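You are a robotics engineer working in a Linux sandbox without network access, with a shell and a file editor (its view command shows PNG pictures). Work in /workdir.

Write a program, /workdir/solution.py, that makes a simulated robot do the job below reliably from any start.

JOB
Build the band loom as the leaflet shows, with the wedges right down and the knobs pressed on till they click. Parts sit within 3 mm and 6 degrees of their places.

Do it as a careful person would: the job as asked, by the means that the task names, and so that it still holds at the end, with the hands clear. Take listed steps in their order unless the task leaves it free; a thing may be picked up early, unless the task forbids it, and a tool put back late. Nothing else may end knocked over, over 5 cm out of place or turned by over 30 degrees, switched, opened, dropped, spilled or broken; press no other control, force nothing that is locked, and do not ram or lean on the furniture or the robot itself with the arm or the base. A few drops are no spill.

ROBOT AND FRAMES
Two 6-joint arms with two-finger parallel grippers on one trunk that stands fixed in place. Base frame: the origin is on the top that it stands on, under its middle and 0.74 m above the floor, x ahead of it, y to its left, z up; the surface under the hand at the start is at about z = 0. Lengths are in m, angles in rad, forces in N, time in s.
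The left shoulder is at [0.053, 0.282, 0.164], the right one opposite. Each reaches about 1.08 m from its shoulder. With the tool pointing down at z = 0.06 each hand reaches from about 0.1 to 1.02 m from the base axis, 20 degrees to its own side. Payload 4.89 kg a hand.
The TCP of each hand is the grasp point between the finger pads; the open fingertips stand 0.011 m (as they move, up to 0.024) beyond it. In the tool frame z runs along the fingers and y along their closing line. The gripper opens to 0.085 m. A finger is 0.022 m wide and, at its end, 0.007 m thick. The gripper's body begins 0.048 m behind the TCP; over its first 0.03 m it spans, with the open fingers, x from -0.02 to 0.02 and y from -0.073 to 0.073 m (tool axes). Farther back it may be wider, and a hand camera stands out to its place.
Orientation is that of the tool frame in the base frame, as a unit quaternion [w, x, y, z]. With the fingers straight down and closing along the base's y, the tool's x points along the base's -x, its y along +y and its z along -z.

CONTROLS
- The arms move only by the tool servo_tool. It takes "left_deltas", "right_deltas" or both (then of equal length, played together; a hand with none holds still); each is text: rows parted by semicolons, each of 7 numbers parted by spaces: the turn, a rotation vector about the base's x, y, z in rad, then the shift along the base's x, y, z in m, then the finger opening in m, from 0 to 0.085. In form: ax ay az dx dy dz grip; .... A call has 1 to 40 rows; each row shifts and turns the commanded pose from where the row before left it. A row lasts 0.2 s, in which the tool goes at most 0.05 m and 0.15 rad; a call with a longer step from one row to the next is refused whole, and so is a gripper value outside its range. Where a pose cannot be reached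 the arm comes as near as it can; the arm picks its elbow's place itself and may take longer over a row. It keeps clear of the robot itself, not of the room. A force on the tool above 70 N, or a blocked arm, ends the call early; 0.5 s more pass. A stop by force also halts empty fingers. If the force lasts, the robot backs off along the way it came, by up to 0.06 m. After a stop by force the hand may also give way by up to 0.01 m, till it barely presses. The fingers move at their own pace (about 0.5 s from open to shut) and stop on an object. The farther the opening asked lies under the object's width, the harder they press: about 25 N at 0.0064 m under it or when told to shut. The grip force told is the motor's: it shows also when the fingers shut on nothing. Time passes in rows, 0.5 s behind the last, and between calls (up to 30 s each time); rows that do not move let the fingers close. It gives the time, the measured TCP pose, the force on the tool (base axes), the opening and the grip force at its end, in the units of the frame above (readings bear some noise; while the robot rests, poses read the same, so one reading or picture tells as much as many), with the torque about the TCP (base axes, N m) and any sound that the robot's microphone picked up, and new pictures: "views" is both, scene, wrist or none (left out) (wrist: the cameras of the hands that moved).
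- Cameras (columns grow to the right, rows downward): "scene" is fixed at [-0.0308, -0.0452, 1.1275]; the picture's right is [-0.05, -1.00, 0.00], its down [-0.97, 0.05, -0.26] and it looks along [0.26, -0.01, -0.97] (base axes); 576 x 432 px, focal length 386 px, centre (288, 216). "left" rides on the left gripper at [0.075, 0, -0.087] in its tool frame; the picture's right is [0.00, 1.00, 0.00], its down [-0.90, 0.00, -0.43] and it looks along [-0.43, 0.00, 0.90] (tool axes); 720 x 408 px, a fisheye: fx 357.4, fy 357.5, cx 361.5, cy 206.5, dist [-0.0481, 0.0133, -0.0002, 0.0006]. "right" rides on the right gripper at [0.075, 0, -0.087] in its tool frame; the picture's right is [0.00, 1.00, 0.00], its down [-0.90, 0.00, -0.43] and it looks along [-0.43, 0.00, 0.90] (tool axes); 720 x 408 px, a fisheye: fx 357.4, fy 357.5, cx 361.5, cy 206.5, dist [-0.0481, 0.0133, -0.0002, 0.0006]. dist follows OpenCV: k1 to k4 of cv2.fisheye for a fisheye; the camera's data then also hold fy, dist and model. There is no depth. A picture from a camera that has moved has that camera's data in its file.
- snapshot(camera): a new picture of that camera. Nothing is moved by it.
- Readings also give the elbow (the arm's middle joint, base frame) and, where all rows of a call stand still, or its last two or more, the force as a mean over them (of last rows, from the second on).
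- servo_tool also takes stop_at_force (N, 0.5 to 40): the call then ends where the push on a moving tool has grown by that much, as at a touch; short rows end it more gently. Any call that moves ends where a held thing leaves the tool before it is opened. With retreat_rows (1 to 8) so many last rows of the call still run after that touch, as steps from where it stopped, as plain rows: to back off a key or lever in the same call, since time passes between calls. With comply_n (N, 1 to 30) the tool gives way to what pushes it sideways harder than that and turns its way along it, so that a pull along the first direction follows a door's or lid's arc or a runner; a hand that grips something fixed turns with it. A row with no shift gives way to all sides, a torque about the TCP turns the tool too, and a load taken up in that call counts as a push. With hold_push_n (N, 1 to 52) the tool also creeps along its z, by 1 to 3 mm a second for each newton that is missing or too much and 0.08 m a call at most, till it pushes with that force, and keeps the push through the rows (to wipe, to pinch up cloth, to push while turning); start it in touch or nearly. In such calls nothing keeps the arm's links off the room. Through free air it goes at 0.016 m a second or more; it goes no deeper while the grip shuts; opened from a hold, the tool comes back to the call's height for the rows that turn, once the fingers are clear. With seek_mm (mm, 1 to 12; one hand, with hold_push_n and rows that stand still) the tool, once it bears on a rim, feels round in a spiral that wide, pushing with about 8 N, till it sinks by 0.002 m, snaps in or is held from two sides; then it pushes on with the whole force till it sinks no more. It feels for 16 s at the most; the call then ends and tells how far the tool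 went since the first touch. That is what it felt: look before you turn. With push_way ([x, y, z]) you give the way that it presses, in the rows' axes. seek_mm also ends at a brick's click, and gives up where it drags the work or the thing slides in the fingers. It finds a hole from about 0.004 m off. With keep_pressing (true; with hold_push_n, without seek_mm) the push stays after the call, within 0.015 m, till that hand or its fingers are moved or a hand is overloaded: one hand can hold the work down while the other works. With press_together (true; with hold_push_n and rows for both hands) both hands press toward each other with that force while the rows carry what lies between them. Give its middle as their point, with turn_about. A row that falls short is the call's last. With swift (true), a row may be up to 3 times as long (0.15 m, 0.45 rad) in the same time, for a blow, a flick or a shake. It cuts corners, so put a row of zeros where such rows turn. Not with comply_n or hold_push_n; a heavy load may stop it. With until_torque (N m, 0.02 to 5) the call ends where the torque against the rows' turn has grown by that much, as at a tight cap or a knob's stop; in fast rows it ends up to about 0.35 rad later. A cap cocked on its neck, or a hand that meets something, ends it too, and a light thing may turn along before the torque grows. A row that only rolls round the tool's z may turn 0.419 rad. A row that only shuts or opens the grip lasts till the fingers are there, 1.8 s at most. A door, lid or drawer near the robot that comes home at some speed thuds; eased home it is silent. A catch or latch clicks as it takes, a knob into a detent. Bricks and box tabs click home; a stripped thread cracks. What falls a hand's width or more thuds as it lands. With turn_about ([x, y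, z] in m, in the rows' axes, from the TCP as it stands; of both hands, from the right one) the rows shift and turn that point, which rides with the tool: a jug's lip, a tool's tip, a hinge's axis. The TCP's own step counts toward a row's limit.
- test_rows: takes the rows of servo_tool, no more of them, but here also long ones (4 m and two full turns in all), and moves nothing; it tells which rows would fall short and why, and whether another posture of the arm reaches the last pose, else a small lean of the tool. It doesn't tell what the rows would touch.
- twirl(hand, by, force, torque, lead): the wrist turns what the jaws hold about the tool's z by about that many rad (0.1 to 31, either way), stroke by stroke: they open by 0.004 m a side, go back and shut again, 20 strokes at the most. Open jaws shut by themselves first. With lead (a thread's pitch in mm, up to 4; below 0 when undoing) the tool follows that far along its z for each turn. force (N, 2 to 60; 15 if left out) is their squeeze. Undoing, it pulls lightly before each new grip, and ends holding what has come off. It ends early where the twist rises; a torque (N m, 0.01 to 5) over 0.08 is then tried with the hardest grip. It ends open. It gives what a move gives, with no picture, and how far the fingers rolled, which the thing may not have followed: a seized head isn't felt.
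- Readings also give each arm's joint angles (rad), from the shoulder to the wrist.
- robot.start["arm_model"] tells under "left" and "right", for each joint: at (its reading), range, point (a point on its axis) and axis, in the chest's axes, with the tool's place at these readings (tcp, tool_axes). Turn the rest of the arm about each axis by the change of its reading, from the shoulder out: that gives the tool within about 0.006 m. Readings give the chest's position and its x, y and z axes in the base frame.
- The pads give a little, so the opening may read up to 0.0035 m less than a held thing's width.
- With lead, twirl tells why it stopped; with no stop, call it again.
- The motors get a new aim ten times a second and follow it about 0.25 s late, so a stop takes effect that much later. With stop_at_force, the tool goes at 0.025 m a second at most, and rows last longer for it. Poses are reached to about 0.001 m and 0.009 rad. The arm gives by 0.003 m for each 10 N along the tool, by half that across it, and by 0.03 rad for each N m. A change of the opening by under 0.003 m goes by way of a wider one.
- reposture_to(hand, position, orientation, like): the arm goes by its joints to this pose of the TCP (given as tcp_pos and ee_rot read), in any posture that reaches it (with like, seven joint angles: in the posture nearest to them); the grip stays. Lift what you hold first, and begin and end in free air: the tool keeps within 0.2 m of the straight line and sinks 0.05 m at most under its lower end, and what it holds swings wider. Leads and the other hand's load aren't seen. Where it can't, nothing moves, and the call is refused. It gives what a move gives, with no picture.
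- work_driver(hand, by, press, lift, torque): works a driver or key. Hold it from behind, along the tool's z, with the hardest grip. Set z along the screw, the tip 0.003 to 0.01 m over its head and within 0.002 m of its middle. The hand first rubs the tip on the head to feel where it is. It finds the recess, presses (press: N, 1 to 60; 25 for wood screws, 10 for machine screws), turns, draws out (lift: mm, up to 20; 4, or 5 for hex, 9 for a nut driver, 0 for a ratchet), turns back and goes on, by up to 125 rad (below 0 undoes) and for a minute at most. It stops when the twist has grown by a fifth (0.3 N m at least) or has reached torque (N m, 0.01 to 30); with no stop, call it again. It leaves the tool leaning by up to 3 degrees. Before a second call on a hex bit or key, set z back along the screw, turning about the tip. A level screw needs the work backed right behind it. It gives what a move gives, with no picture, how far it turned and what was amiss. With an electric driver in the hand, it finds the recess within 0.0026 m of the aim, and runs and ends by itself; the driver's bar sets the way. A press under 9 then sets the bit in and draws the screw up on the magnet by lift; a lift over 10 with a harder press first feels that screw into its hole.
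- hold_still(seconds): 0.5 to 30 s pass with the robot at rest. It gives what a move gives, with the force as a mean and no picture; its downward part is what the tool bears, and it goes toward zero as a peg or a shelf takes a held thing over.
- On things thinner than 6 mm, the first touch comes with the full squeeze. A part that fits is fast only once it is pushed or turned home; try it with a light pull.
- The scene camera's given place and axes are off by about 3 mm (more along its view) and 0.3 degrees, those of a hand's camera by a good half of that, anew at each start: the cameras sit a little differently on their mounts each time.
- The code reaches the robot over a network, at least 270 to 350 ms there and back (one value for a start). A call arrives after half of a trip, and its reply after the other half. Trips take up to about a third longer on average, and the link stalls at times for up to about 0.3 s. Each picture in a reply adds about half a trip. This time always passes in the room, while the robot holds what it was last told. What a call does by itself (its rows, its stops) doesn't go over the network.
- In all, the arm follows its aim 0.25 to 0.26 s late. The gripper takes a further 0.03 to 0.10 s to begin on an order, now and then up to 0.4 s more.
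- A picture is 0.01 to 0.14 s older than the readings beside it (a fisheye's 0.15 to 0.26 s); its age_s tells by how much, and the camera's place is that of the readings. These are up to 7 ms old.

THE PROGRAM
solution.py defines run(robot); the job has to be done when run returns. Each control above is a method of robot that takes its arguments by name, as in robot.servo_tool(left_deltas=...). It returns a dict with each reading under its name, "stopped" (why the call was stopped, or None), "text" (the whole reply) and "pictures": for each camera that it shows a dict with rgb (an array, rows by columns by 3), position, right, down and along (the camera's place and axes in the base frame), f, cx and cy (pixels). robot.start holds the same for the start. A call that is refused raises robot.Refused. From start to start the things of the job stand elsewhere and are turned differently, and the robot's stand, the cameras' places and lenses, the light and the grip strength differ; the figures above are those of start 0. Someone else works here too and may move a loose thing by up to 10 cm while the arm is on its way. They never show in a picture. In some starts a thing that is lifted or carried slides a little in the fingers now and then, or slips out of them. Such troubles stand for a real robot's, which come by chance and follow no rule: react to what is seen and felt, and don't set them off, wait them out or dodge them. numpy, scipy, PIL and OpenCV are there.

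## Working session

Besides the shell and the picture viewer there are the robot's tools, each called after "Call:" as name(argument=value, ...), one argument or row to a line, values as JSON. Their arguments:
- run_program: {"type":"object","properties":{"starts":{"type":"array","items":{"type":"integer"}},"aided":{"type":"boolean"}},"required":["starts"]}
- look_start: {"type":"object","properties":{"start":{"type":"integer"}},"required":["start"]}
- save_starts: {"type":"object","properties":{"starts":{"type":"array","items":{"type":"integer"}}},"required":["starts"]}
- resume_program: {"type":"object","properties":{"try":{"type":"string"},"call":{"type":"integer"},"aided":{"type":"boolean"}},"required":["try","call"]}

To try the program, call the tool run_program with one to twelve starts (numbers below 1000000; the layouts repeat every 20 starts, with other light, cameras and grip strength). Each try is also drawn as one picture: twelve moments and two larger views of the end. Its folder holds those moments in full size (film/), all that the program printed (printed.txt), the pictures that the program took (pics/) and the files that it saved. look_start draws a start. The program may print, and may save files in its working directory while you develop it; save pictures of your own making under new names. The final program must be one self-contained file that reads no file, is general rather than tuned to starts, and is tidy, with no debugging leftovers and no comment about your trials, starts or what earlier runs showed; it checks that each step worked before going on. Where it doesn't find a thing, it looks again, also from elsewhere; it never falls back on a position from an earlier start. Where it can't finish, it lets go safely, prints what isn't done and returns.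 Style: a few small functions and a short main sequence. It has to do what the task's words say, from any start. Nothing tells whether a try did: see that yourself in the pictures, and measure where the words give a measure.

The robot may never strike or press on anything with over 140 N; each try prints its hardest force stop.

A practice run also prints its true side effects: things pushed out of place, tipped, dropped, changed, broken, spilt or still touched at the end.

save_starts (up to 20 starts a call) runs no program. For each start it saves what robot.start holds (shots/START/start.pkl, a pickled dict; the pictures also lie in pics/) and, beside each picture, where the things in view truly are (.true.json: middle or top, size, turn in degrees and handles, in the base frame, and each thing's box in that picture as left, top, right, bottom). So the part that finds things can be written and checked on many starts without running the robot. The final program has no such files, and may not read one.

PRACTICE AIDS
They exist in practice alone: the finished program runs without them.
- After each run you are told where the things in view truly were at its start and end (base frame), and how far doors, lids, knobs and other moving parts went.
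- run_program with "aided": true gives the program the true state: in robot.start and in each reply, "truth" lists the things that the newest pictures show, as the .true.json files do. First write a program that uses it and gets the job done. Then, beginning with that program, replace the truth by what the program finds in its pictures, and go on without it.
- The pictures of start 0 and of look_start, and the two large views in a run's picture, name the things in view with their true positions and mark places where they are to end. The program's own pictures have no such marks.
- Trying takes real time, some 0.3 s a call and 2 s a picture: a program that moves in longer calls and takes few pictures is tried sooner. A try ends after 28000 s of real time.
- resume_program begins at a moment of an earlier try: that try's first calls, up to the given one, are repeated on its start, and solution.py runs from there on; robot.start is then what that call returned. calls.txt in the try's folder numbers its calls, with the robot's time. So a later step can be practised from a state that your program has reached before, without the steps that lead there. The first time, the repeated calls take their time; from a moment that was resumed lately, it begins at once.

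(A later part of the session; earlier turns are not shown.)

```bash
cd /workdir; cat src/e_search.py src/i_bench.py
```

```text
# ---------------------------------------------------------------- finding things anywhere on the table

LOW, HIGH = np.array([0.0, -0.92, -0.005]), np.array([0.64, 0.68, 0.095])  # the space that is searched
GOOD_FIT, FAIR_FIT = 0.38, 0.3
FLAT = (0, 0, 3), (5, 5, 0)  # degrees and mm by which a thing may be off where it was seen or put
LOOSENESS = {WEDGE: ((2, 2, 8), (3, 3, 0))}


class Volume:
    """For each point over the table, how well all the views agree on each colour there."""

    def __init__(self, views, voxel=5 * MM):
        self.views, self.voxel, self.size = views, voxel, np.rint((HIGH - LOW) / voxel).astype(int) + 1
        self.points = (np.indices(self.size).reshape(3, -1).T * voxel + LOW).astype(np.float32)
        total, count = np.zeros((TABLE, len(self.points)), np.float32), np.zeros(len(self.points), np.float32)
        for view in views:
            pixels = view.project(self.points)
            seen = np.flatnonzero(view.shows(pixels))
            total[:, seen] += [sample(np.log(layer + 0.1), pixels[seen]) for layer in view.colours[:TABLE]]
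            count[seen] += 1
        inner = ((self.points > LOW + voxel / 2) & (self.points < HIGH - voxel / 2)).all(1)
        self.values = (np.exp(total / np.maximum(count, 1)) - 0.1) * np.minimum(count / 2, 1) * inner

    def nearest(self, T):
        """The four views that show the place best."""
        points = T[:3, 3] + lattice([-0.03, -0.03, 0], [0.03, 0.03, 0], 0.03)
        return sorted(self.views, key=lambda view: norm(view.camera[:3, 3] - T[:3, 3])
                      - 0.3 * view.shows(view.project(points)).mean())[:4]

    def mean_at(self, colour, T, points):
        scaled = ((T[:, :3] - np.c_[np.zeros((3, 3)), LOW - self.voxel / 2]) / self.voxel).astype(np.float32)
        index = (scaled.reshape(-1, 4) @ np.c_[points, np.ones(len(points))].T.astype(np.float32)).astype(np.int32)
        x, y, z = (np.clip(index[axis::3], 0, self.size[axis] - 1) for axis in range(3))
        return self.values[colour].take((x * self.size[1] + y) * self.size[2] + z).mean(1)

    def erase(self, shape, T):
        """Takes out what a known thing accounts for."""
        corners = apply(T, lattice(shape.low - 5 * MM, shape.high + 5 * MM, 1))
        near = np.flatnonzero(inside(self.points, np.array([[corners.min(0), corners.max(0)]], np.float32)))
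        self.values[:, near[inside(apply(inv(T), self.points[near]), shape.boxes, 4 * MM)]] = 0

    def match(self, shape, T, every=1):
        """For each pose, how well the colours fill the shape and keep out of the space around it."""
        core = [self.mean_at(colour, T, points[::every]) for colour, points in shape.core.items()]
        return (core[0] + np.mean(core, 0)) / 2 - 0.8 * self.mean_at(shape.colour, T, shape.halo[::every])

    def proposals(self, shape, rest, count, tries=12000):
        """Likely poses of the shape: lying as the rest (z, pitch, roll) says or, with none, in any way."""
        numbers = np.c_[np.zeros((tries, 3)), Rotation.random(tries, RANDOM).as_euler('ZYX')]
        free = np.array([1, 1, 0, 1, 0, 0] if rest else [1] * 6)
        if rest:
            numbers[:, free == 0] = rest
        anchors = apply(poses(numbers), RANDOM.choice(shape.core[shape.colour], tries)[:, None])[:, 0]
        weights = self.values[shape.colour].astype(float) ** 4 + 1e-12
        if rest:
            weights *= np.abs(self.points[:, 2] - min(np.percentile(anchors[:, 2], 80), 0.08)) < self.voxel
        cells = self.points[RANDOM.choice(len(weights), tries, p=weights / weights.sum())]
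        numbers[:, :3] += (cells - anchors) * free[:3]
        starts = distinct(numbers[np.argsort(-self.match(shape, poses(numbers), 3))], shape, 20 * MM, 30)
        spread = np.array([8 * MM, 8 * MM, 6 * MM, 0.15, 0.2, 0.3]) * free
        best = climb(lambda rows: self.match(shape, poses(rows)), starts, spread, 8, 16 if rest else 40)
        return poses(distinct(best, shape, 10 * MM, count))


def distinct(numbers, shape, apart, count):
    """The first rows of poses that put the shape in different places."""
    marks = apply(poses(numbers[:2000]), np.array([shape.low, shape.high]))
    kept, left = [], np.ones(len(marks), bool)
    while left.any() and len(kept) < count:
        kept.append(left.argmax())
        left &= norm(marks - marks[kept[-1]], axis=-1).max(1) > apart
    return numbers[kept]


def best_fit(shape, candidates, volume, others, freedom):
    """Fits each candidate to the nearest views; gives the one that matches best in edges and colour."""
    fits = [fit(shape, T, volume.nearest(T), others, freedom) for T in candidates]
    match = volume.match(shape, np.array([found.pose for found in fits]))
    quality = np.array([found.quality * ramp(found.count / len(shape.edges), 0.25, 0.1) for found in fits])
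    best = np.argmax(match + 2 * quality)
    return fits[best]._replace(quality=quality[best] * ramp(match[best], 0.15, 0.1))


def likeliest(shape, rests, count, volume):
    """The poses, lying as one of the rests, that match the colours best."""
    candidates = np.concatenate([volume.proposals(shape, rest, count) for rest in rests])
    match = volume.match(shape, candidates)
    candidates = candidates[match >= match.max() - 0.2]
    if shape is BEAM:  # only its edges tell which end has the stub
        return np.concatenate(candidates[:, None] @ HALF_TURNS)
    return candidates


def search(shape, volume, others, hints=()):
    """The best fit of the shape: at one of the hints or at rest anywhere, else lying in any way."""
    rests, freedom = STANDS.get(shape, [UPRIGHT]) + RESTS.get(shape, []), freedom_of(*LOOSENESS.get(shape, FLAT))
    untried, fits = copy.copy(volume), []
    untried.values = volume.values.copy()
    for extra in [hints] + [()] * 4:
        candidates = likeliest(shape, rests, 4, untried)
        fits.append(best_fit(shape, [*extra, *candidates], volume, others, freedom))
        if fits[-1].quality > GOOD_FIT + 0.1:
            return fits[-1]
        for T in candidates:
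            untried.erase(shape, T)
    if shape in STANDS:
        tumbled = best_fit(shape, likeliest(shape, [None], 8, volume), volume, others, freedom_of([5] * 3, [3] * 3))
        fits.append(tumbled._replace(quality=tumbled.quality - 0.05))
    return max(fits, key=lambda found: found.quality)


def calibrate(T, views):
    """Corrects where each hand's camera sits, from views (by hand) of the base at about T.
    Gives the base's pose and the corrections."""
    base_freedom, camera_freedom = freedom_of(*FLAT), freedom_of([0.2] * 3, [2] * 3)
    system = []
    for index, seen in enumerate(views.values()):
        for view in seen:
            alone = fit(BASE, T, [view], [], freedom_of([0.5, 0.5, 1], [4, 4, 3]))
            if alone.quality < FAIR_FIT:
                continue
            rows, contrast = edge_profiles(BASE, alone.pose, view, [], 3)
            offsets, weights = nearest_edges(contrast, 1.0)
            turn, arm = view.camera[:3, :3], T[:3, 3] - view.camera[:3, 3]
            carried = np.block([[turn, np.zeros((3, 3))], [np.cross(turn.T, arm).T, turn]])
            columns = np.zeros((len(rows), 18))
            columns[:, :6] = rows @ base_freedom
            columns[:, 6 + 6 * index:12 + 6 * index] = -rows @ carried @ camera_freedom
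            system.append(np.c_[columns, offsets + rows @ twist_between(T, alone.pose), weights / 4])
    if len(system) < 4:
        raise Trouble('the base was not seen well enough to set the cameras')
    system = np.vstack(system)
    step = np.zeros(18)
    for width in (20, 3, 1):
        step += solve(system[:, :18], system[:, 18] - system[:, :18] @ step, system[:, 19], -step, width)
    corrections = [moved(np.eye(4), camera_freedom @ step[6 + 6 * index:12 + 6 * index]) for index in range(2)]
    return moved(T, base_freedom @ step[:6]), dict(zip(views, corrections))



# ---------------------------------------------------------------- what is known of the table, and looking at it

INVENTORY = [BASE, KNOB, KNOB, SHUTTLE, WEDGE, WEDGE, WEDGE, WEDGE, SIDE, SIDE, RACK, HEDDLE, BEAM, BEAM, CRADLE]
SURVEY = {'left': [(0.47, 0.33), (0.31, 0.3), (0.47, 0.16), (0.24, 0.14), (0.36, 0.02)],  # the camera's x and y
          'right': [(0.47, -0.58), (0.31, -0.58), (0.47, -0.32), (0.25, -0.22), (0.24, -0.08), (0.47, -0.08)]}
LOOKOUT = (0.47, -0.3)  # from where the right hand looks for the wall
PLAY = {BEAM: (7, 4, 4), KNOB: (9, 3, 3), HEDDLE: (5, 3, 3), SHUTTLE: (8, 3, 3)}  # mm about a seat; others have 3


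class Thing:
    """A part or holder: its pose, whether that was seen, the place that it fills and its shift from the middle of that."""

    def __init__(self, shape):
        self.shape, self.pose, self.place, self.shift = shape, None, None, 0.0
        self.seen, self.clicked, self.moves = False, False, 0


def levelled(shape, T):
    """A round part's pose with its z turned upward about its axis."""
    if shape not in (BEAM, KNOB) or abs(T[2, 0]) > 0.95:
        return T
    return T @ pose(roll=np.arctan2(-T[2, 1], T[2, 2]))


def deviation(shape, T, home):
    """How far the shape at T is from home: the shift in home's axes, and the angle."""
    angles = [norm(twist_between(home, one)[:3]) for one in levelled(shape, T) @ turns_of(shape)]
    return apply(inv(home) @ T, shape.middle[None])[0] - shape.middle, min(angles)


class Bench:
    """The two arms and the things on the table."""

    def __init__(self, robot):
        self.robot, self.arms = robot, {hand: Arm(robot, hand) for hand in HANDS}
        self.arm = self.arms['right']
        self.things = [Thing(shape) for shape in INVENTORY]
        self.base = self.focus = self.things[0]  # the focus is the thing in work
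        self.site, self.explored, self.has_room, self.wall = None, False, False, -np.inf
        self.fixed, self.clutter = np.zeros((2, *CELLS), np.float32)

    def all(self, shape):
        return [thing for thing in self.things if thing.shape is shape and thing.pose is not None]

    def loose(self):
        return [thing for thing in self.things if thing.shape in STANDS and not thing.place]

    def mounted(self):
        return [thing for thing in self.things if thing.place]

    def free_places(self):
        return [place for place in sum(STEPS, []) if place not in [thing.place for thing in self.things]]

    def seat(self, thing, place, slack=0.0):
        """Notes the thing as being in the place if its pose says so; tells whether it does."""
        home = self.base.pose @ place.home
        shift, angle = deviation(thing.shape, thing.pose, home)
        if norm(shift / np.add(PLAY.get(thing.shape, 3), slack)) < 1 * MM and angle < 6 * DEG:
            thing.place, thing.pose, thing.shift = place, home, shift[0]
        return thing.place is place

    def move(self, thing, T):
        """Notes a thing's new pose; the mounted parts go along with the base."""
        thing.pose = T
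        for part in self.mounted() if thing is self.base else ():
            part.pose = T @ part.place.home

    def model(self, thing):
        """The shape to look for, and the things that it is made of: the base counts with the mounted parts."""
        if thing is self.base:
            return loom_with(tuple(part.place for part in self.mounted())), [thing] + self.mounted()
        return thing.shape, [thing]

    def solids(self, *without):
        return [(thing.shape, thing.pose) for thing in self.things if thing.pose is not None and thing not in without]

    def terrain(self, *without, also=()):
        return Terrain(np.maximum(self.fixed, self.clutter), self.solids(*without) + list(also), self.wall)

    def use(self, hand):
        """The arm of that hand, with the other one parked."""
        if self.arm.hand != hand:
            self.park()
            self.arm = self.arms[hand]
        return self.arm

    def park(self):
        self.travel(parked(self.arm.hand))

    def travel(self, goal):
        arm = self.arm
        hull = hand_hull(arm.grasp.width if arm.held else arm.opening)
        if arm.held:
            hull = np.vstack([hull, apply(arm.offset, arm.held.shape.outline)])
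        path = route(arm.hand, arm.tool, goal, hull, self.terrain(arm.held), arm.held and arm.held.shape)
        arm.follow(path, 0.03 if arm.held else 0.045)

    def view_from(self, hand, tool):
        """A view from the tool pose, or from as near to it as the arm gets."""
        self.use(hand).opening = 0.085
        with suppress(OutOfReach):
            self.travel(tool)
        return self.arm.view()

    def view_over(self, hand, spot):
        """A view from high over the spot, or from as near to it as the wall allows; near the robot it looks back."""
        cameras = [pose(x, y, 0.49, yaw, 1.5 * (0.47 - x))
                   for x, y in np.linspace(spot, LOOKOUT, 8) for yaw in (0, 0.25, -0.25)]
        tools = cameras @ pose(yaw=-np.pi / 2, roll=np.pi) @ inv(self.arms[hand].mount)
        free = ease(hand, tools, self.terrain()) > 0.1
        return self.view_from(hand, tools[free.argmax() if free.any() else -1])

    def survey(self, scatter=0.0):
        """Views that cover the table, by hand."""
        return {hand: [self.view_over(hand, spot + RANDOM.uniform(0, scatter, 2)) for spot in SURVEY[hand]]
                for hand in sorted(HANDS, key=lambda hand: hand != self.arm.hand)}

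    def viewpoints(self, hand, point, distance, count):
        """Tool poses that turn the camera on the point from different sides, and the share of sides in reach."""
        aim = apply(self.arms[hand].mount, distance * UP[None])[0]
        numbers = np.c_[np.tile(point, (200, 1)), RANDOM.uniform([-np.pi, -10 * DEG, 0], [np.pi, 20 * DEG, 0], (200, 3))]
        tools = poses(numbers) @ DOWN @ pose(*-aim)
        tools = tools[strain(hand, tools, 0.085, self.terrain()) < 2.5]
        order = np.argsort(links_of(hand, tools)[1])
        chosen = order[(np.linspace(0.1, 0.9, count) * len(order)).astype(int)] if len(order) else order
        return tools[chosen], len(order) / 200

    def look_around(self, point, distance, count):
        options = {hand: self.viewpoints(hand, point, distance, count) for hand in HANDS}
        hand = max(HANDS, key=lambda hand: options[hand][1] + 0.3 * (hand == self.arm.hand))
        return [self.view_from(hand, tool) for tool in options[hand][0]]

    def refit(self, thing, views, least=FAIR_FIT, freedom=None):
        """Fits the thing near where it is believed to be; tells whether it is there."""
        shape, members = self.model(thing)
        found = fit(shape, thing.pose, views, self.solids(*members), freedom_of(*freedom or LOOSENESS.get(shape, FLAT)))
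        if found.quality > least:
            self.move(thing, found.pose)
        return found.quality > least

    def hints(self, thing):
        """Poses that the things found so far suggest for the thing."""
        hints = [] if thing.pose is None else [thing.pose]
        if thing.shape is BEAM:
            hints += [beam.pose @ pose(y=y * MM) for beam in self.all(BEAM) if beam.seen for y in (-55, 55)]
        if thing.shape is CRADLE:
            hints += [pose(*beam.pose[:2, 3], 0, heading(beam.pose)) for beam in self.all(BEAM)]
        return hints + [self.base.pose @ place.home for place in self.free_places() if place.shape is thing.shape]

    def locate(self, volume, things):
        """Checks the things against the views, and searches for those that aren't where they were."""
        for thing in things:
            thing.seen = thing.seen and self.refit(thing, volume.nearest(thing.pose), GOOD_FIT)
        for thing in self.things:
            if (self.base if thing.place else thing).seen:
                volume.erase(thing.shape, thing.pose)
        for thing in things:
            if not thing.seen:
                shape, members = self.model(thing)
                others = [(other.shape, other.pose) for other in self.things if other.seen and other not in members]
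                found = search(shape, volume, others, self.hints(thing))
                thing.seen = found.quality > GOOD_FIT
                if thing.seen or thing.pose is None:
                    self.move(thing, levelled(shape, found.pose))
                    volume.erase(shape, thing.pose)
        self.clutter *= grown(heights_of(self.solids()), 25 * MM) == 0

    def look_again(self, point):
        """Looks round the point from close by, and locates the base and the loose things that were near it."""
        views = self.look_around(point * [1, 1, 0], 0.28, 3)
        near = [thing for thing in self.things if not thing.place
                and norm((thing.pose[:3, 3] - point)[:2]) < (0.2 if thing is self.base else 0.12)]
        if views:
            self.locate(Volume(views), sorted(near, key=lambda thing: (thing is not self.base, thing is not self.focus)))

    def map_ground(self, views):
        """Notes what else there is: the leaflets, the robot's feet, the wall, and anything unknown as a block."""
        x, y, _ = np.moveaxis(FLOOR, -1, 0)
        self.fixed = leaflet_heights(views, self.wall)
        self.fixed[(np.hypot(x, y) < 0.05) | (np.hypot(x - 0.06, np.abs(y) - 0.42) < 0.08) | (y < self.wall)] = 0.1
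        known = (grown(self.fixed, 16 * MM) > 0) | (grown(heights_of(self.solids()), 25 * MM) > 0)
        unknown = cv2.morphologyEx(np.float32(~bare_table(views) & ~known), cv2.MORPH_OPEN, np.ones((4, 4)))
        self.clutter = 0.125 * cv2.morphologyEx(unknown, cv2.MORPH_CLOSE, np.ones((15, 15))) * ~known

    def set_cameras(self, views):
        """Finds the base in the views (by hand), adds close views of it, and sets the cameras right on it."""
        def find_base():
            return search(BASE, Volume(sum(views.values(), []), 8 * MM), [])

        found = find_base()
        self.base.pose, self.fixed = found.pose, np.minimum(self.fixed, np.float32(0.1))
        for hand in sorted(HANDS, key=lambda hand: hand != self.arm.hand):
            tools, _ = self.viewpoints(hand, self.base.pose[:3, 3], 0.27, 3)
            views[hand] += [self.view_from(hand, tool) for tool in tools]
        self.base.pose, corrections = calibrate((found if found.quality > GOOD_FIT else find_base()).pose, views)
        self.base.seen = True
        for hand, arm in self.arms.items():
            arm.correction = arm.correction @ corrections[hand]
            for view in views[hand]:
                view.camera = view.camera @ corrections[hand]

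    def find_rack(self, volume):
        """Finds the rack together with the wedges and the heddle that stand in it."""
        rack = search(FULL_RACK, volume, self.solids()).pose
        for shape, T in RACK_PARTS:
            thing = next(thing for thing in self.things if thing.shape is shape and not thing.seen)
            thing.pose, thing.seen = rack @ T, True

    def explore(self):
        """Finds the wall and everything on the table."""
        self.fixed[:] = 0.29 * (FLOOR[..., 0] > np.where(FLOOR[..., 1] > 0, 0.19, 0.3))  # till it has been seen
        for self.arm in self.arms.values():
            self.park()
        self.wall = find_wall([self.view_over('right', LOOKOUT)])
        views = self.survey()
        self.wall = find_wall(views['right'])
        self.set_cameras(views)
        volume = Volume(sum(views.values(), []))
        self.find_rack(volume)
        self.locate(volume, self.things)
        self.map_ground(volume.views)
        self.explored = True
        for thing in self.things:
            if not thing.seen:
                self.look_again(thing.pose[:3, 3])
```

```bash
cd /workdir; cat src/j_job.py
```

```text
# ---------------------------------------------------------------- handling a part

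WIGGLES = np.array([0, 2.2, -2.2]) * MM
MEETINGS = {hand: pose(0.33, 0, 0.17, roll=45 * DEG * side) for hand, side in HANDS.items()}  # where it passes a part on


def take(bench, thing, way, freedom=None):
    """Looks at the thing from just before the arm's grasp, goes to it along the way and grips it."""
    arm, grasp, name = bench.arm, bench.arm.grasp, NAMES[thing.shape]
    arm.opening = grasp.opening
    bench.travel(pose(*-HOVER * way) @ thing.pose @ grasp.tool)
    if not bench.refit(thing, [arm.view()], freedom=freedom):
        raise Trouble(f'the {name} is not where it was')
    arm.follow([pose(*-0.8 * HOVER * way) @ thing.pose @ grasp.tool])
    if arm.push(0.8 * HOVER * way, 5 * MM) > 4.5 * MM:
        raise Trouble(f'the fingers met something on their way to the {name}')
    arm.grip(0)
    if abs(arm.width - grasp.width + 1 * MM) > 4 * MM:
        raise Trouble(f'the grip missed the {name}')
    arm.hold(thing)


def pick(bench, thing, plan):
    """Takes the thing from above as planned."""
    if not np.isfinite(plan.cost):
        raise Trouble(f'there is no way to move the {NAMES[thing.shape]}')
    bench.focus, thing.pose = thing, thing.pose @ plan.source_turn
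    bench.use(plan.hand).grasp = plan.grasp
    take(bench, thing, -UP)
    draw_out(bench)


def draw_out(bench):
    """Draws a held part that is partly in a place back out of it."""
    arm, base = bench.arm, bench.base.pose
    for place in bench.free_places():
        back = (place.entry - inv(base) @ arm.held.pose)[:3, 3]
        if place.shape is arm.held.shape and 0 < -back @ place.way < 0.05 and norm(np.cross(back, place.way)) < 6 * MM:
            arm.follow([pose(*base[:3, :3] @ place.way * (back @ place.way)) @ arm.tool], 0.005)


def goes_home(arm, home, way, overshoot, shifts=()):
    """Pushes the held part along the way, wiggling it by the shifts while it stops short; tells whether it got home."""
    def arrives(force):
        depth = (home - arm.held.pose)[:3, 3] @ way + overshoot
        return arm.push(way * depth, 2 * MM, force) < overshoot + 5.5 * MM

    return arrives(5) or any(arm.wiggle(shift) or arrives(13) for shift in shifts)


def set_down(bench, T, shifts=()):
    """Carries the held thing to T, lowers it till it touches and lets go."""
    arm, thing = bench.arm, bench.arm.held
    bench.travel(raised(T @ inv(arm.offset), 28 * MM))
    if not goes_home(arm, T, -UP, 3 * MM, shifts):
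        raise Trouble(f'the {NAMES[thing.shape]} met something on its way down')
    arm.release()
    thing.pose = T


def spot_for(bench, thing, choices, first):
    """A free spot outside the building's room, from where the thing can go on to its place."""
    shape, terrain = thing.shape, bench.terrain(thing)
    reserved = [(BASE, T) for T in drag_path(bench.base.pose, [bench.site])[0]] + [(SITE, bench.site)]
    onward = [costs_into(place, bench.site[None], terrain)[0] for place in bench.free_places() if place.shape is shape]
    return free_spot(shape, choices, first, np.min(onward, 0), thing.pose[:3, 3], bench.terrain(thing, also=reserved))


def lay_down(bench):
    """Sets what the hand holds down on a free spot."""
    arm, thing = bench.arm, bench.arm.held
    spot = spot_for(bench, thing, [arm.grasp], [[0 if hand == arm.hand else np.inf] for hand in HANDS])
    plan = plan_move(thing.shape, spot, [spot], bench.terrain(thing), [arm.grasp], [arm.hand])
    set_down(bench, spot @ plan.target_turn)


def stand_up(bench, thing, plan, meeting):
    """Picks a toppled part up by an end, passes it to the other hand, and sets it down the right way."""
    pick(bench, thing, plan)
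    giver, taker = bench.arm, bench.arms[OTHER[plan.hand]]
    bench.travel(meeting @ plan.target_turn @ inv(giver.offset))
    choices = GRASPS[WEDGE][-4:] if thing.shape is WEDGE else GRASPS[thing.shape][:2]
    second = plan_move(thing.shape, thing.pose, [thing.pose], bench.terrain(thing), choices, [taker.hand])
    bench.arm, taker.grasp, thing.pose = taker, second.grasp, thing.pose @ second.source_turn
    try:
        take(bench, thing, -thing.pose[:3, 2], ([1, 1, 3], [2, 2, 1]))
    finally:
        leaving = giver if taker.held else taker
        bench.arm = leaving
        leaving.release(-1.6 * leaving.tool[:3, 2])
        bench.use(OTHER[leaving.hand])
    taker.source = None
    lay_down(bench)


def nudge(bench, thing):
    """Presses on the thing with shut fingers and slides it to where they have room to grip it."""
    shape, terrain = thing.shape, bench.terrain(thing)
    slide = best_slide(shape, thing.pose, terrain)
    tops = apply(thing.pose, shape.core[shape.colour][:12])
    tops[:, 2] = heights_of([(shape, thing.pose)])[tuple(cells_of(tops).T)]
    plan, top = min(((plan_move(BASE, pose(*top), [slide @ pose(*top)], terrain, PRESSES), top) for top in tops),
                    key=lambda option: option[0].cost + 30 * norm(option[1] - tops.mean(0)))
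    if not np.isfinite(plan.cost):
        raise Trouble(f'there is no way to move the {NAMES[shape]}')
    arm = bench.use(plan.hand)
    arm.grasp, arm.opening = plan.grasp, 0
    bench.travel(pose(*top + 0.02 * UP) @ plan.grasp.tool)
    arm.push(-min(0.035, top[2] + 0.018) * UP, 2 * MM, 3)
    arm.send(arm.twists([slide @ arm.aim], 4 * MM), hold_push_n=3, push_way=[0, 0, -1])
    arm.release()
    thing.pose, thing.seen = slide @ thing.pose, False
    bench.look_again(thing.pose[:3, 3])


def put_aside(bench, thing):
    """Moves the thing to a free spot where it can be taken well."""
    bench.focus, shape, terrain = thing, thing.shape, bench.terrain(thing)
    thing.moves += 1
    if thing.moves > 8:
        raise Trouble(f'no good spot was found for the {NAMES[shape]}')
    for choices, limit in (GRASPS[shape], 8), (GRASPS[shape] + SPARES[shape], np.inf):
        first = costs_at(shape, choices, thing.pose[None], terrain)[0]
        if first.min() < limit:
            spot = spot_for(bench, thing, choices, first)
            plan = plan_move(shape, thing.pose, [spot], terrain, choices)
            pick(bench, thing, plan)
            return set_down(bench, spot @ plan.target_turn)
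    plans = [plan_move(shape, thing.pose, [MEETINGS[hand]], terrain, TOPPLED[shape], [hand])
             for hand in HANDS if shape in TOPPLED]
    for plan in sorted(plans, key=lambda plan: plan.cost):
        if np.isfinite(plan.cost):
            return stand_up(bench, thing, plan, MEETINGS[plan.hand])
    nudge(bench, thing)


def in_the_way(bench, shape, places):
    """The loose parts that stand where the shape would at one of the places."""
    return [thing for thing in bench.loose() if overlaps(thing.shape, thing.pose, shape, np.array(places)).any()]


def drag(bench, path):
    """Drags the base along as much of the path as one grasp allows."""
    base, terrain = bench.base, bench.terrain(bench.base)
    plan = plan_move(BASE, base.pose, path, terrain)
    if not np.isfinite(plan.cost) and len(path) > 2:
        return drag(bench, path[:-1])
    pick(bench, base, plan)
    bench.arm.follow(list(path @ plan.grasp.tool), 0.008)
    bench.arm.release()
    base.pose = path[-1]
    if not bench.refit(base, [bench.arm.view()]):
        raise Trouble('the base did not follow the hand')


def make_room(bench):
    """Drags the base to where the loom can be built, if it isn't there, and clears its way first."""
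    base, loose = bench.base, bench.all(SIDE) + bench.all(KNOB)
    bench.site = choose_site(base.pose, [(thing.shape, thing.pose) for thing in loose], bench.solids(),
                             bench.terrain(base, *loose))
    for _ in range(3):
        shift, angle = deviation(BASE, base.pose, bench.site)
        if norm(shift) > 8 * MM or angle > 4 * DEG:
            path = drag_path(base.pose, [bench.site])[0]
            for thing in in_the_way(bench, BASE, path):
                put_aside(bench, thing)
            drag(bench, path)
    bench.has_room = True


# ---------------------------------------------------------------- putting a part in its place

PROBES = np.array([(0, 0), (0, 0), (1, 0), (-1, 0), (0, 1), (0, -1), (2, 0), (-2, 0), (0, 2), (0, -2)]) * MM


def look_in_hand(bench, view):
    """Measures how the held thing sits between the fingers."""
    arm, thing = bench.arm, bench.arm.held
    freedom = freedom_of([0.5, 2, 0.5], [1.5, 0.4, 2.5], arm.tool, thing.pose[:3, 3] - arm.tool[:3, 3])
    found = fit(thing.shape, thing.pose, [view], bench.solids(thing), freedom)
    if found.quality > FAIR_FIT:
        thing.pose, arm.offset = found.pose, inv(arm.tool) @ found.pose


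def loom_frame(bench, place, view):
    """Where the base is according to the parts that carry the place, as the view shows them."""
    if not bench.refit(bench.base, [view]):
        raise Trouble('the loom is not where it was')
    if place.shape in (SIDE, WEDGE):
        return bench.base.pose
    y, notches = place.home[1, 3], []
    for side in sorted(bench.all(SIDE), key=lambda side: side.place.home[0, 3]):
        found = fit(SIDE, side.pose, [view], bench.solids(side), freedom_of([0, 0, 0.2], [0.6, 0.4, 0], side.pose))
        notches.append(apply(found.pose if found.quality > GOOD_FIT else side.pose, np.array([[y, 0, 0]]))[0])
    a, b = notches
    return pose(*(a + b)[:2] / 2, 0, np.arctan2(*(b - a)[1::-1])) @ pose(y=-y)


def stand_on_table(arm):
    """Lowers the held side till its foot lies flat on the table, which tells how it sits in the hand."""
    if arm.push(-14 * MM * UP, 2 * MM) < 1.5 * MM:
        raise Trouble('the side did not meet the table')
    arm.offset = inv(arm.tool) @ pose(*arm.held.pose[:2, 3], 0, heading(arm.held.pose))


def catches(bench, place, way):
    """Starts the held part on its tenons or stub. A miss meets no force, for the loom is light, but shifts it."""
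    before = bench.base.pose @ place.home
    bench.arm.push(way * place.lead, 2 * MM)
    seen = bench.refit(bench.base, [bench.arm.view()])
    return seen and (bench.base.pose @ place.home - before)[:3, 3] @ way < place.lead / 3.5


def goes_in(bench, frame, place, turn, probe):
    """Sets the held part in from the place's entry, off its middle by the probe; tells whether it went home."""
    arm, way = bench.arm, frame[:3, :3] @ place.way
    entry = pose(*probe[0] * frame[:3, 1] + probe[1] * np.cross(way, frame[:3, 1])) @ frame @ place.entry @ turn
    if place.shape is SIDE:
        arm.bring(raised(entry, 8 * MM))
        stand_on_table(arm)
    else:
        arm.bring(entry)
    if not place.lead or catches(bench, place, way):
        if goes_home(arm, bench.base.pose @ place.home, way, place.overshoot, () if place.lead else WIGGLES):
            return True
    arm.bring(entry)
    return False


def insert(bench, place, turn):
    """Sets the held part in; if it doesn't go at once, looks anew and feels round."""
    arm = bench.arm
    for tries, probe in enumerate(PROBES if place.lead else PROBES[:3]):
        view = arm.view()
        arm.offset, arm.held.pose = arm.first_offset, arm.tool @ arm.first_offset
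        if tries % 2 or place.shape is KNOB:
            look_in_hand(bench, view)
        if goes_in(bench, loom_frame(bench, place, view), place, turn, probe):
            return
    raise Trouble(f'the {NAMES[place.shape]} does not go in')


def sits(bench, thing, place, views):
    """Whether the views show the thing in the place; one view alone tells less exactly."""
    alone = len(views) == 1
    thing.place, thing.pose = None, bench.base.pose @ place.home
    freedom = [0.7 if alone else 2] * 3, (2, 2, 1 if alone else 2)
    return bench.refit(thing, views, freedom=freedom) and bench.seat(thing, place, alone * 1)


def choose_move(bench, places):
    """The best loose part for one of the places, that place, the plan, and what must be moved first."""
    shape, base, options = places[0].shape, bench.base.pose, []
    for thing, place in itertools.product([thing for thing in bench.loose() if thing.shape is shape], places):
        targets = [base @ place.hover, base @ place.home]
        blockers = [other for other in in_the_way(bench, shape, targets) if other is not thing and shape is SIDE]
        plan = plan_move(shape, thing.pose, targets, bench.terrain(thing, *blockers))
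        cost = (min(plan.cost, 50) + 10 * len(blockers) + 10 * norm((thing.pose - targets[0])[:3, 3])
                + (plan.hand != bench.arm.hand) + 200 * (not thing.seen) - 100 * (thing is bench.focus))
        options.append((cost, thing, place, plan, blockers))
    _, thing, place, plan, blockers = min(options, key=lambda option: option[0])
    if shape is SIDE:
        blockers += [other for other in in_the_way(bench, SITE, [base]) if other.shape is KNOB and other.moves < 2]
    return thing, place, plan, blockers + [thing] * int(plan.cost > 12 + 10 * thing.moves)


def mount(bench, places):
    """Puts a loose part in one of the places, or first moves one from where it hinders or is hard to take."""
    bench.site = bench.base.pose
    thing, place, plan, to_move = choose_move(bench, places)
    if to_move:
        return put_aside(bench, to_move[0])
    pick(bench, thing, plan)
    thing.clicked = False
    bench.travel(bench.base.pose @ place.hover @ plan.target_turn @ inv(bench.arm.offset))
    insert(bench, place, plan.target_turn)
    bench.arm.release()
    view = bench.arm.view()
    if not (bench.refit(bench.base, [view]) and sits(bench, thing, place, [view])):
        raise Trouble(f'the {NAMES[thing.shape]} does not sit in its place')


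def click_knob(bench, knob):
    """Pinches the knob against the side till it clicks."""
    bench.focus, pinches = knob, PINCHES[np.sign(knob.place.home[1, 3])]
    costs = grasp_costs(pinches, TURNS[BASE], bench.base.pose[None], bench.terrain(knob, *bench.all(BEAM)))
    costs = costs[0, :, :, 0] + [[hand != bench.arm.hand] for hand in HANDS]
    if not np.isfinite(costs.min()):
        raise Trouble('there is no way to pinch the knob')
    h, g = np.unravel_index(costs.argmin(), costs.shape)
    arm = bench.use(list(HANDS)[h])
    arm.grasp, arm.opening = pinches[g], pinches[g].opening
    bench.travel(raised(bench.base.pose @ arm.grasp.tool, HOVER))
    if arm.push(-HOVER * UP, 5 * MM) > 4.5 * MM:
        raise Trouble('the fingers met something on their way to the knob')
    heard = any('snap' in reply['text'] for reply in (arm.grip(0), arm.send(STILL * 3)))
    knob.clicked = heard or abs(arm.width - arm.grasp.width) < 1 * MM
    arm.release()
    bench.refit(bench.base, [arm.view()])
    if not knob.clicked:
        raise Trouble('the knob did not click')


# ---------------------------------------------------------------- the job

MAX_TROUBLES = 12


def inspect(bench):
    """Looks at the loom from three sides; a part that doesn't sit counts as loose again."""
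    views = bench.look_around(bench.base.pose[:3, 3], 0.3, 3)
    if not (views and bench.refit(bench.base, views)):
        raise Trouble('the loom is not where it was')
    for thing in bench.mounted():
        if not sits(bench, thing, thing.place, views):
            bench.focus = thing
            raise Trouble(f'the {NAMES[thing.shape]} does not sit in its place')


def centre(bench, thing):
    """Slides a mounted part along the loom to the middle of its play; a knob takes its beam along."""
    pick(bench, thing, plan_move(thing.shape, thing.pose, [thing.pose], bench.terrain(thing), HANDLES[thing.shape]))
    bench.arm.follow([pose(*-thing.shift * bench.base.pose[:3, 0]) @ bench.arm.tool])
    bench.arm.release()


def true_up(bench):
    """Inspects the loom and centres the parts that have play, till all sit right."""
    for limit in (1.4 * MM, 2 * MM, 2.5 * MM):
        inspect(bench)
        askew = [thing for thing in bench.mounted() if thing.shape in HANDLES and abs(thing.shift) > limit]
        if not askew:
            return
        for thing in askew:
            centre(bench, thing)
    raise Trouble('a part does not stay in the middle of its place')


def free_hand(bench):
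    """Puts what the hand holds back where it came from or, if that failed before, on a free spot."""
    arm = bench.arm
    if arm.held in bench.loose():
        draw_out(bench)
        source, arm.source, arm.offset = arm.source, None, arm.first_offset
        lay_down(bench) if source is None else set_down(bench, source, WIGGLES)
    elif arm.grasp:
        arm.release()


def take_stock(bench):
    """Finds out where things are after a trouble."""
    free_hand(bench)
    thing = bench.focus
    thing.seen = bool(thing.place)
    bench.look_again(thing.pose[:3, 3])
    if not (thing.seen and bench.base.seen):
        bench.locate(Volume(sum(bench.survey(0.03).values(), [])), [bench.base] + bench.loose())
    for thing, place in itertools.product(bench.loose(), bench.free_places()):
        if thing.seen and thing.shape is place.shape:
            bench.seat(thing, place)
    bench.has_room = bool(bench.mounted())


def build(bench):
    """Does what is left of the leaflet's steps, in their order."""
    if not bench.has_room:
        make_room(bench)
    while True:
        for knob in bench.all(KNOB):
            if knob.place and not knob.clicked:
                click_knob(bench, knob)
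        free = bench.free_places()
        if not free:
            return true_up(bench)
        mount(bench, [place for place in free if place.shape is free[0].shape])


def attempt(bench, *steps):
    """Takes the steps; tells whether all of them worked."""
    try:
        for step in steps:
            step(bench)
    except (Trouble, bench.robot.Refused) as trouble:
        print(f'Trouble: {trouble}.')
        return False
    return True


def run(robot):
    bench = Bench(robot)
    done = any(attempt(bench, take_stock if bench.explored else Bench.explore, build) for _ in range(MAX_TROUBLES))
    if not attempt(bench, free_hand):
        attempt(bench, lambda bench: bench.arm.release())
    attempt(bench, Bench.park)
    missing = [f'{NAMES[place.shape]} not in place' for place in bench.free_places()]
    missing += ['knob not clicked' for knob in bench.all(KNOB) if knob.place and not knob.clicked]
    print('The loom is built.' if done else f'Not done: {", ".join(missing) or "the last check"}.')
```

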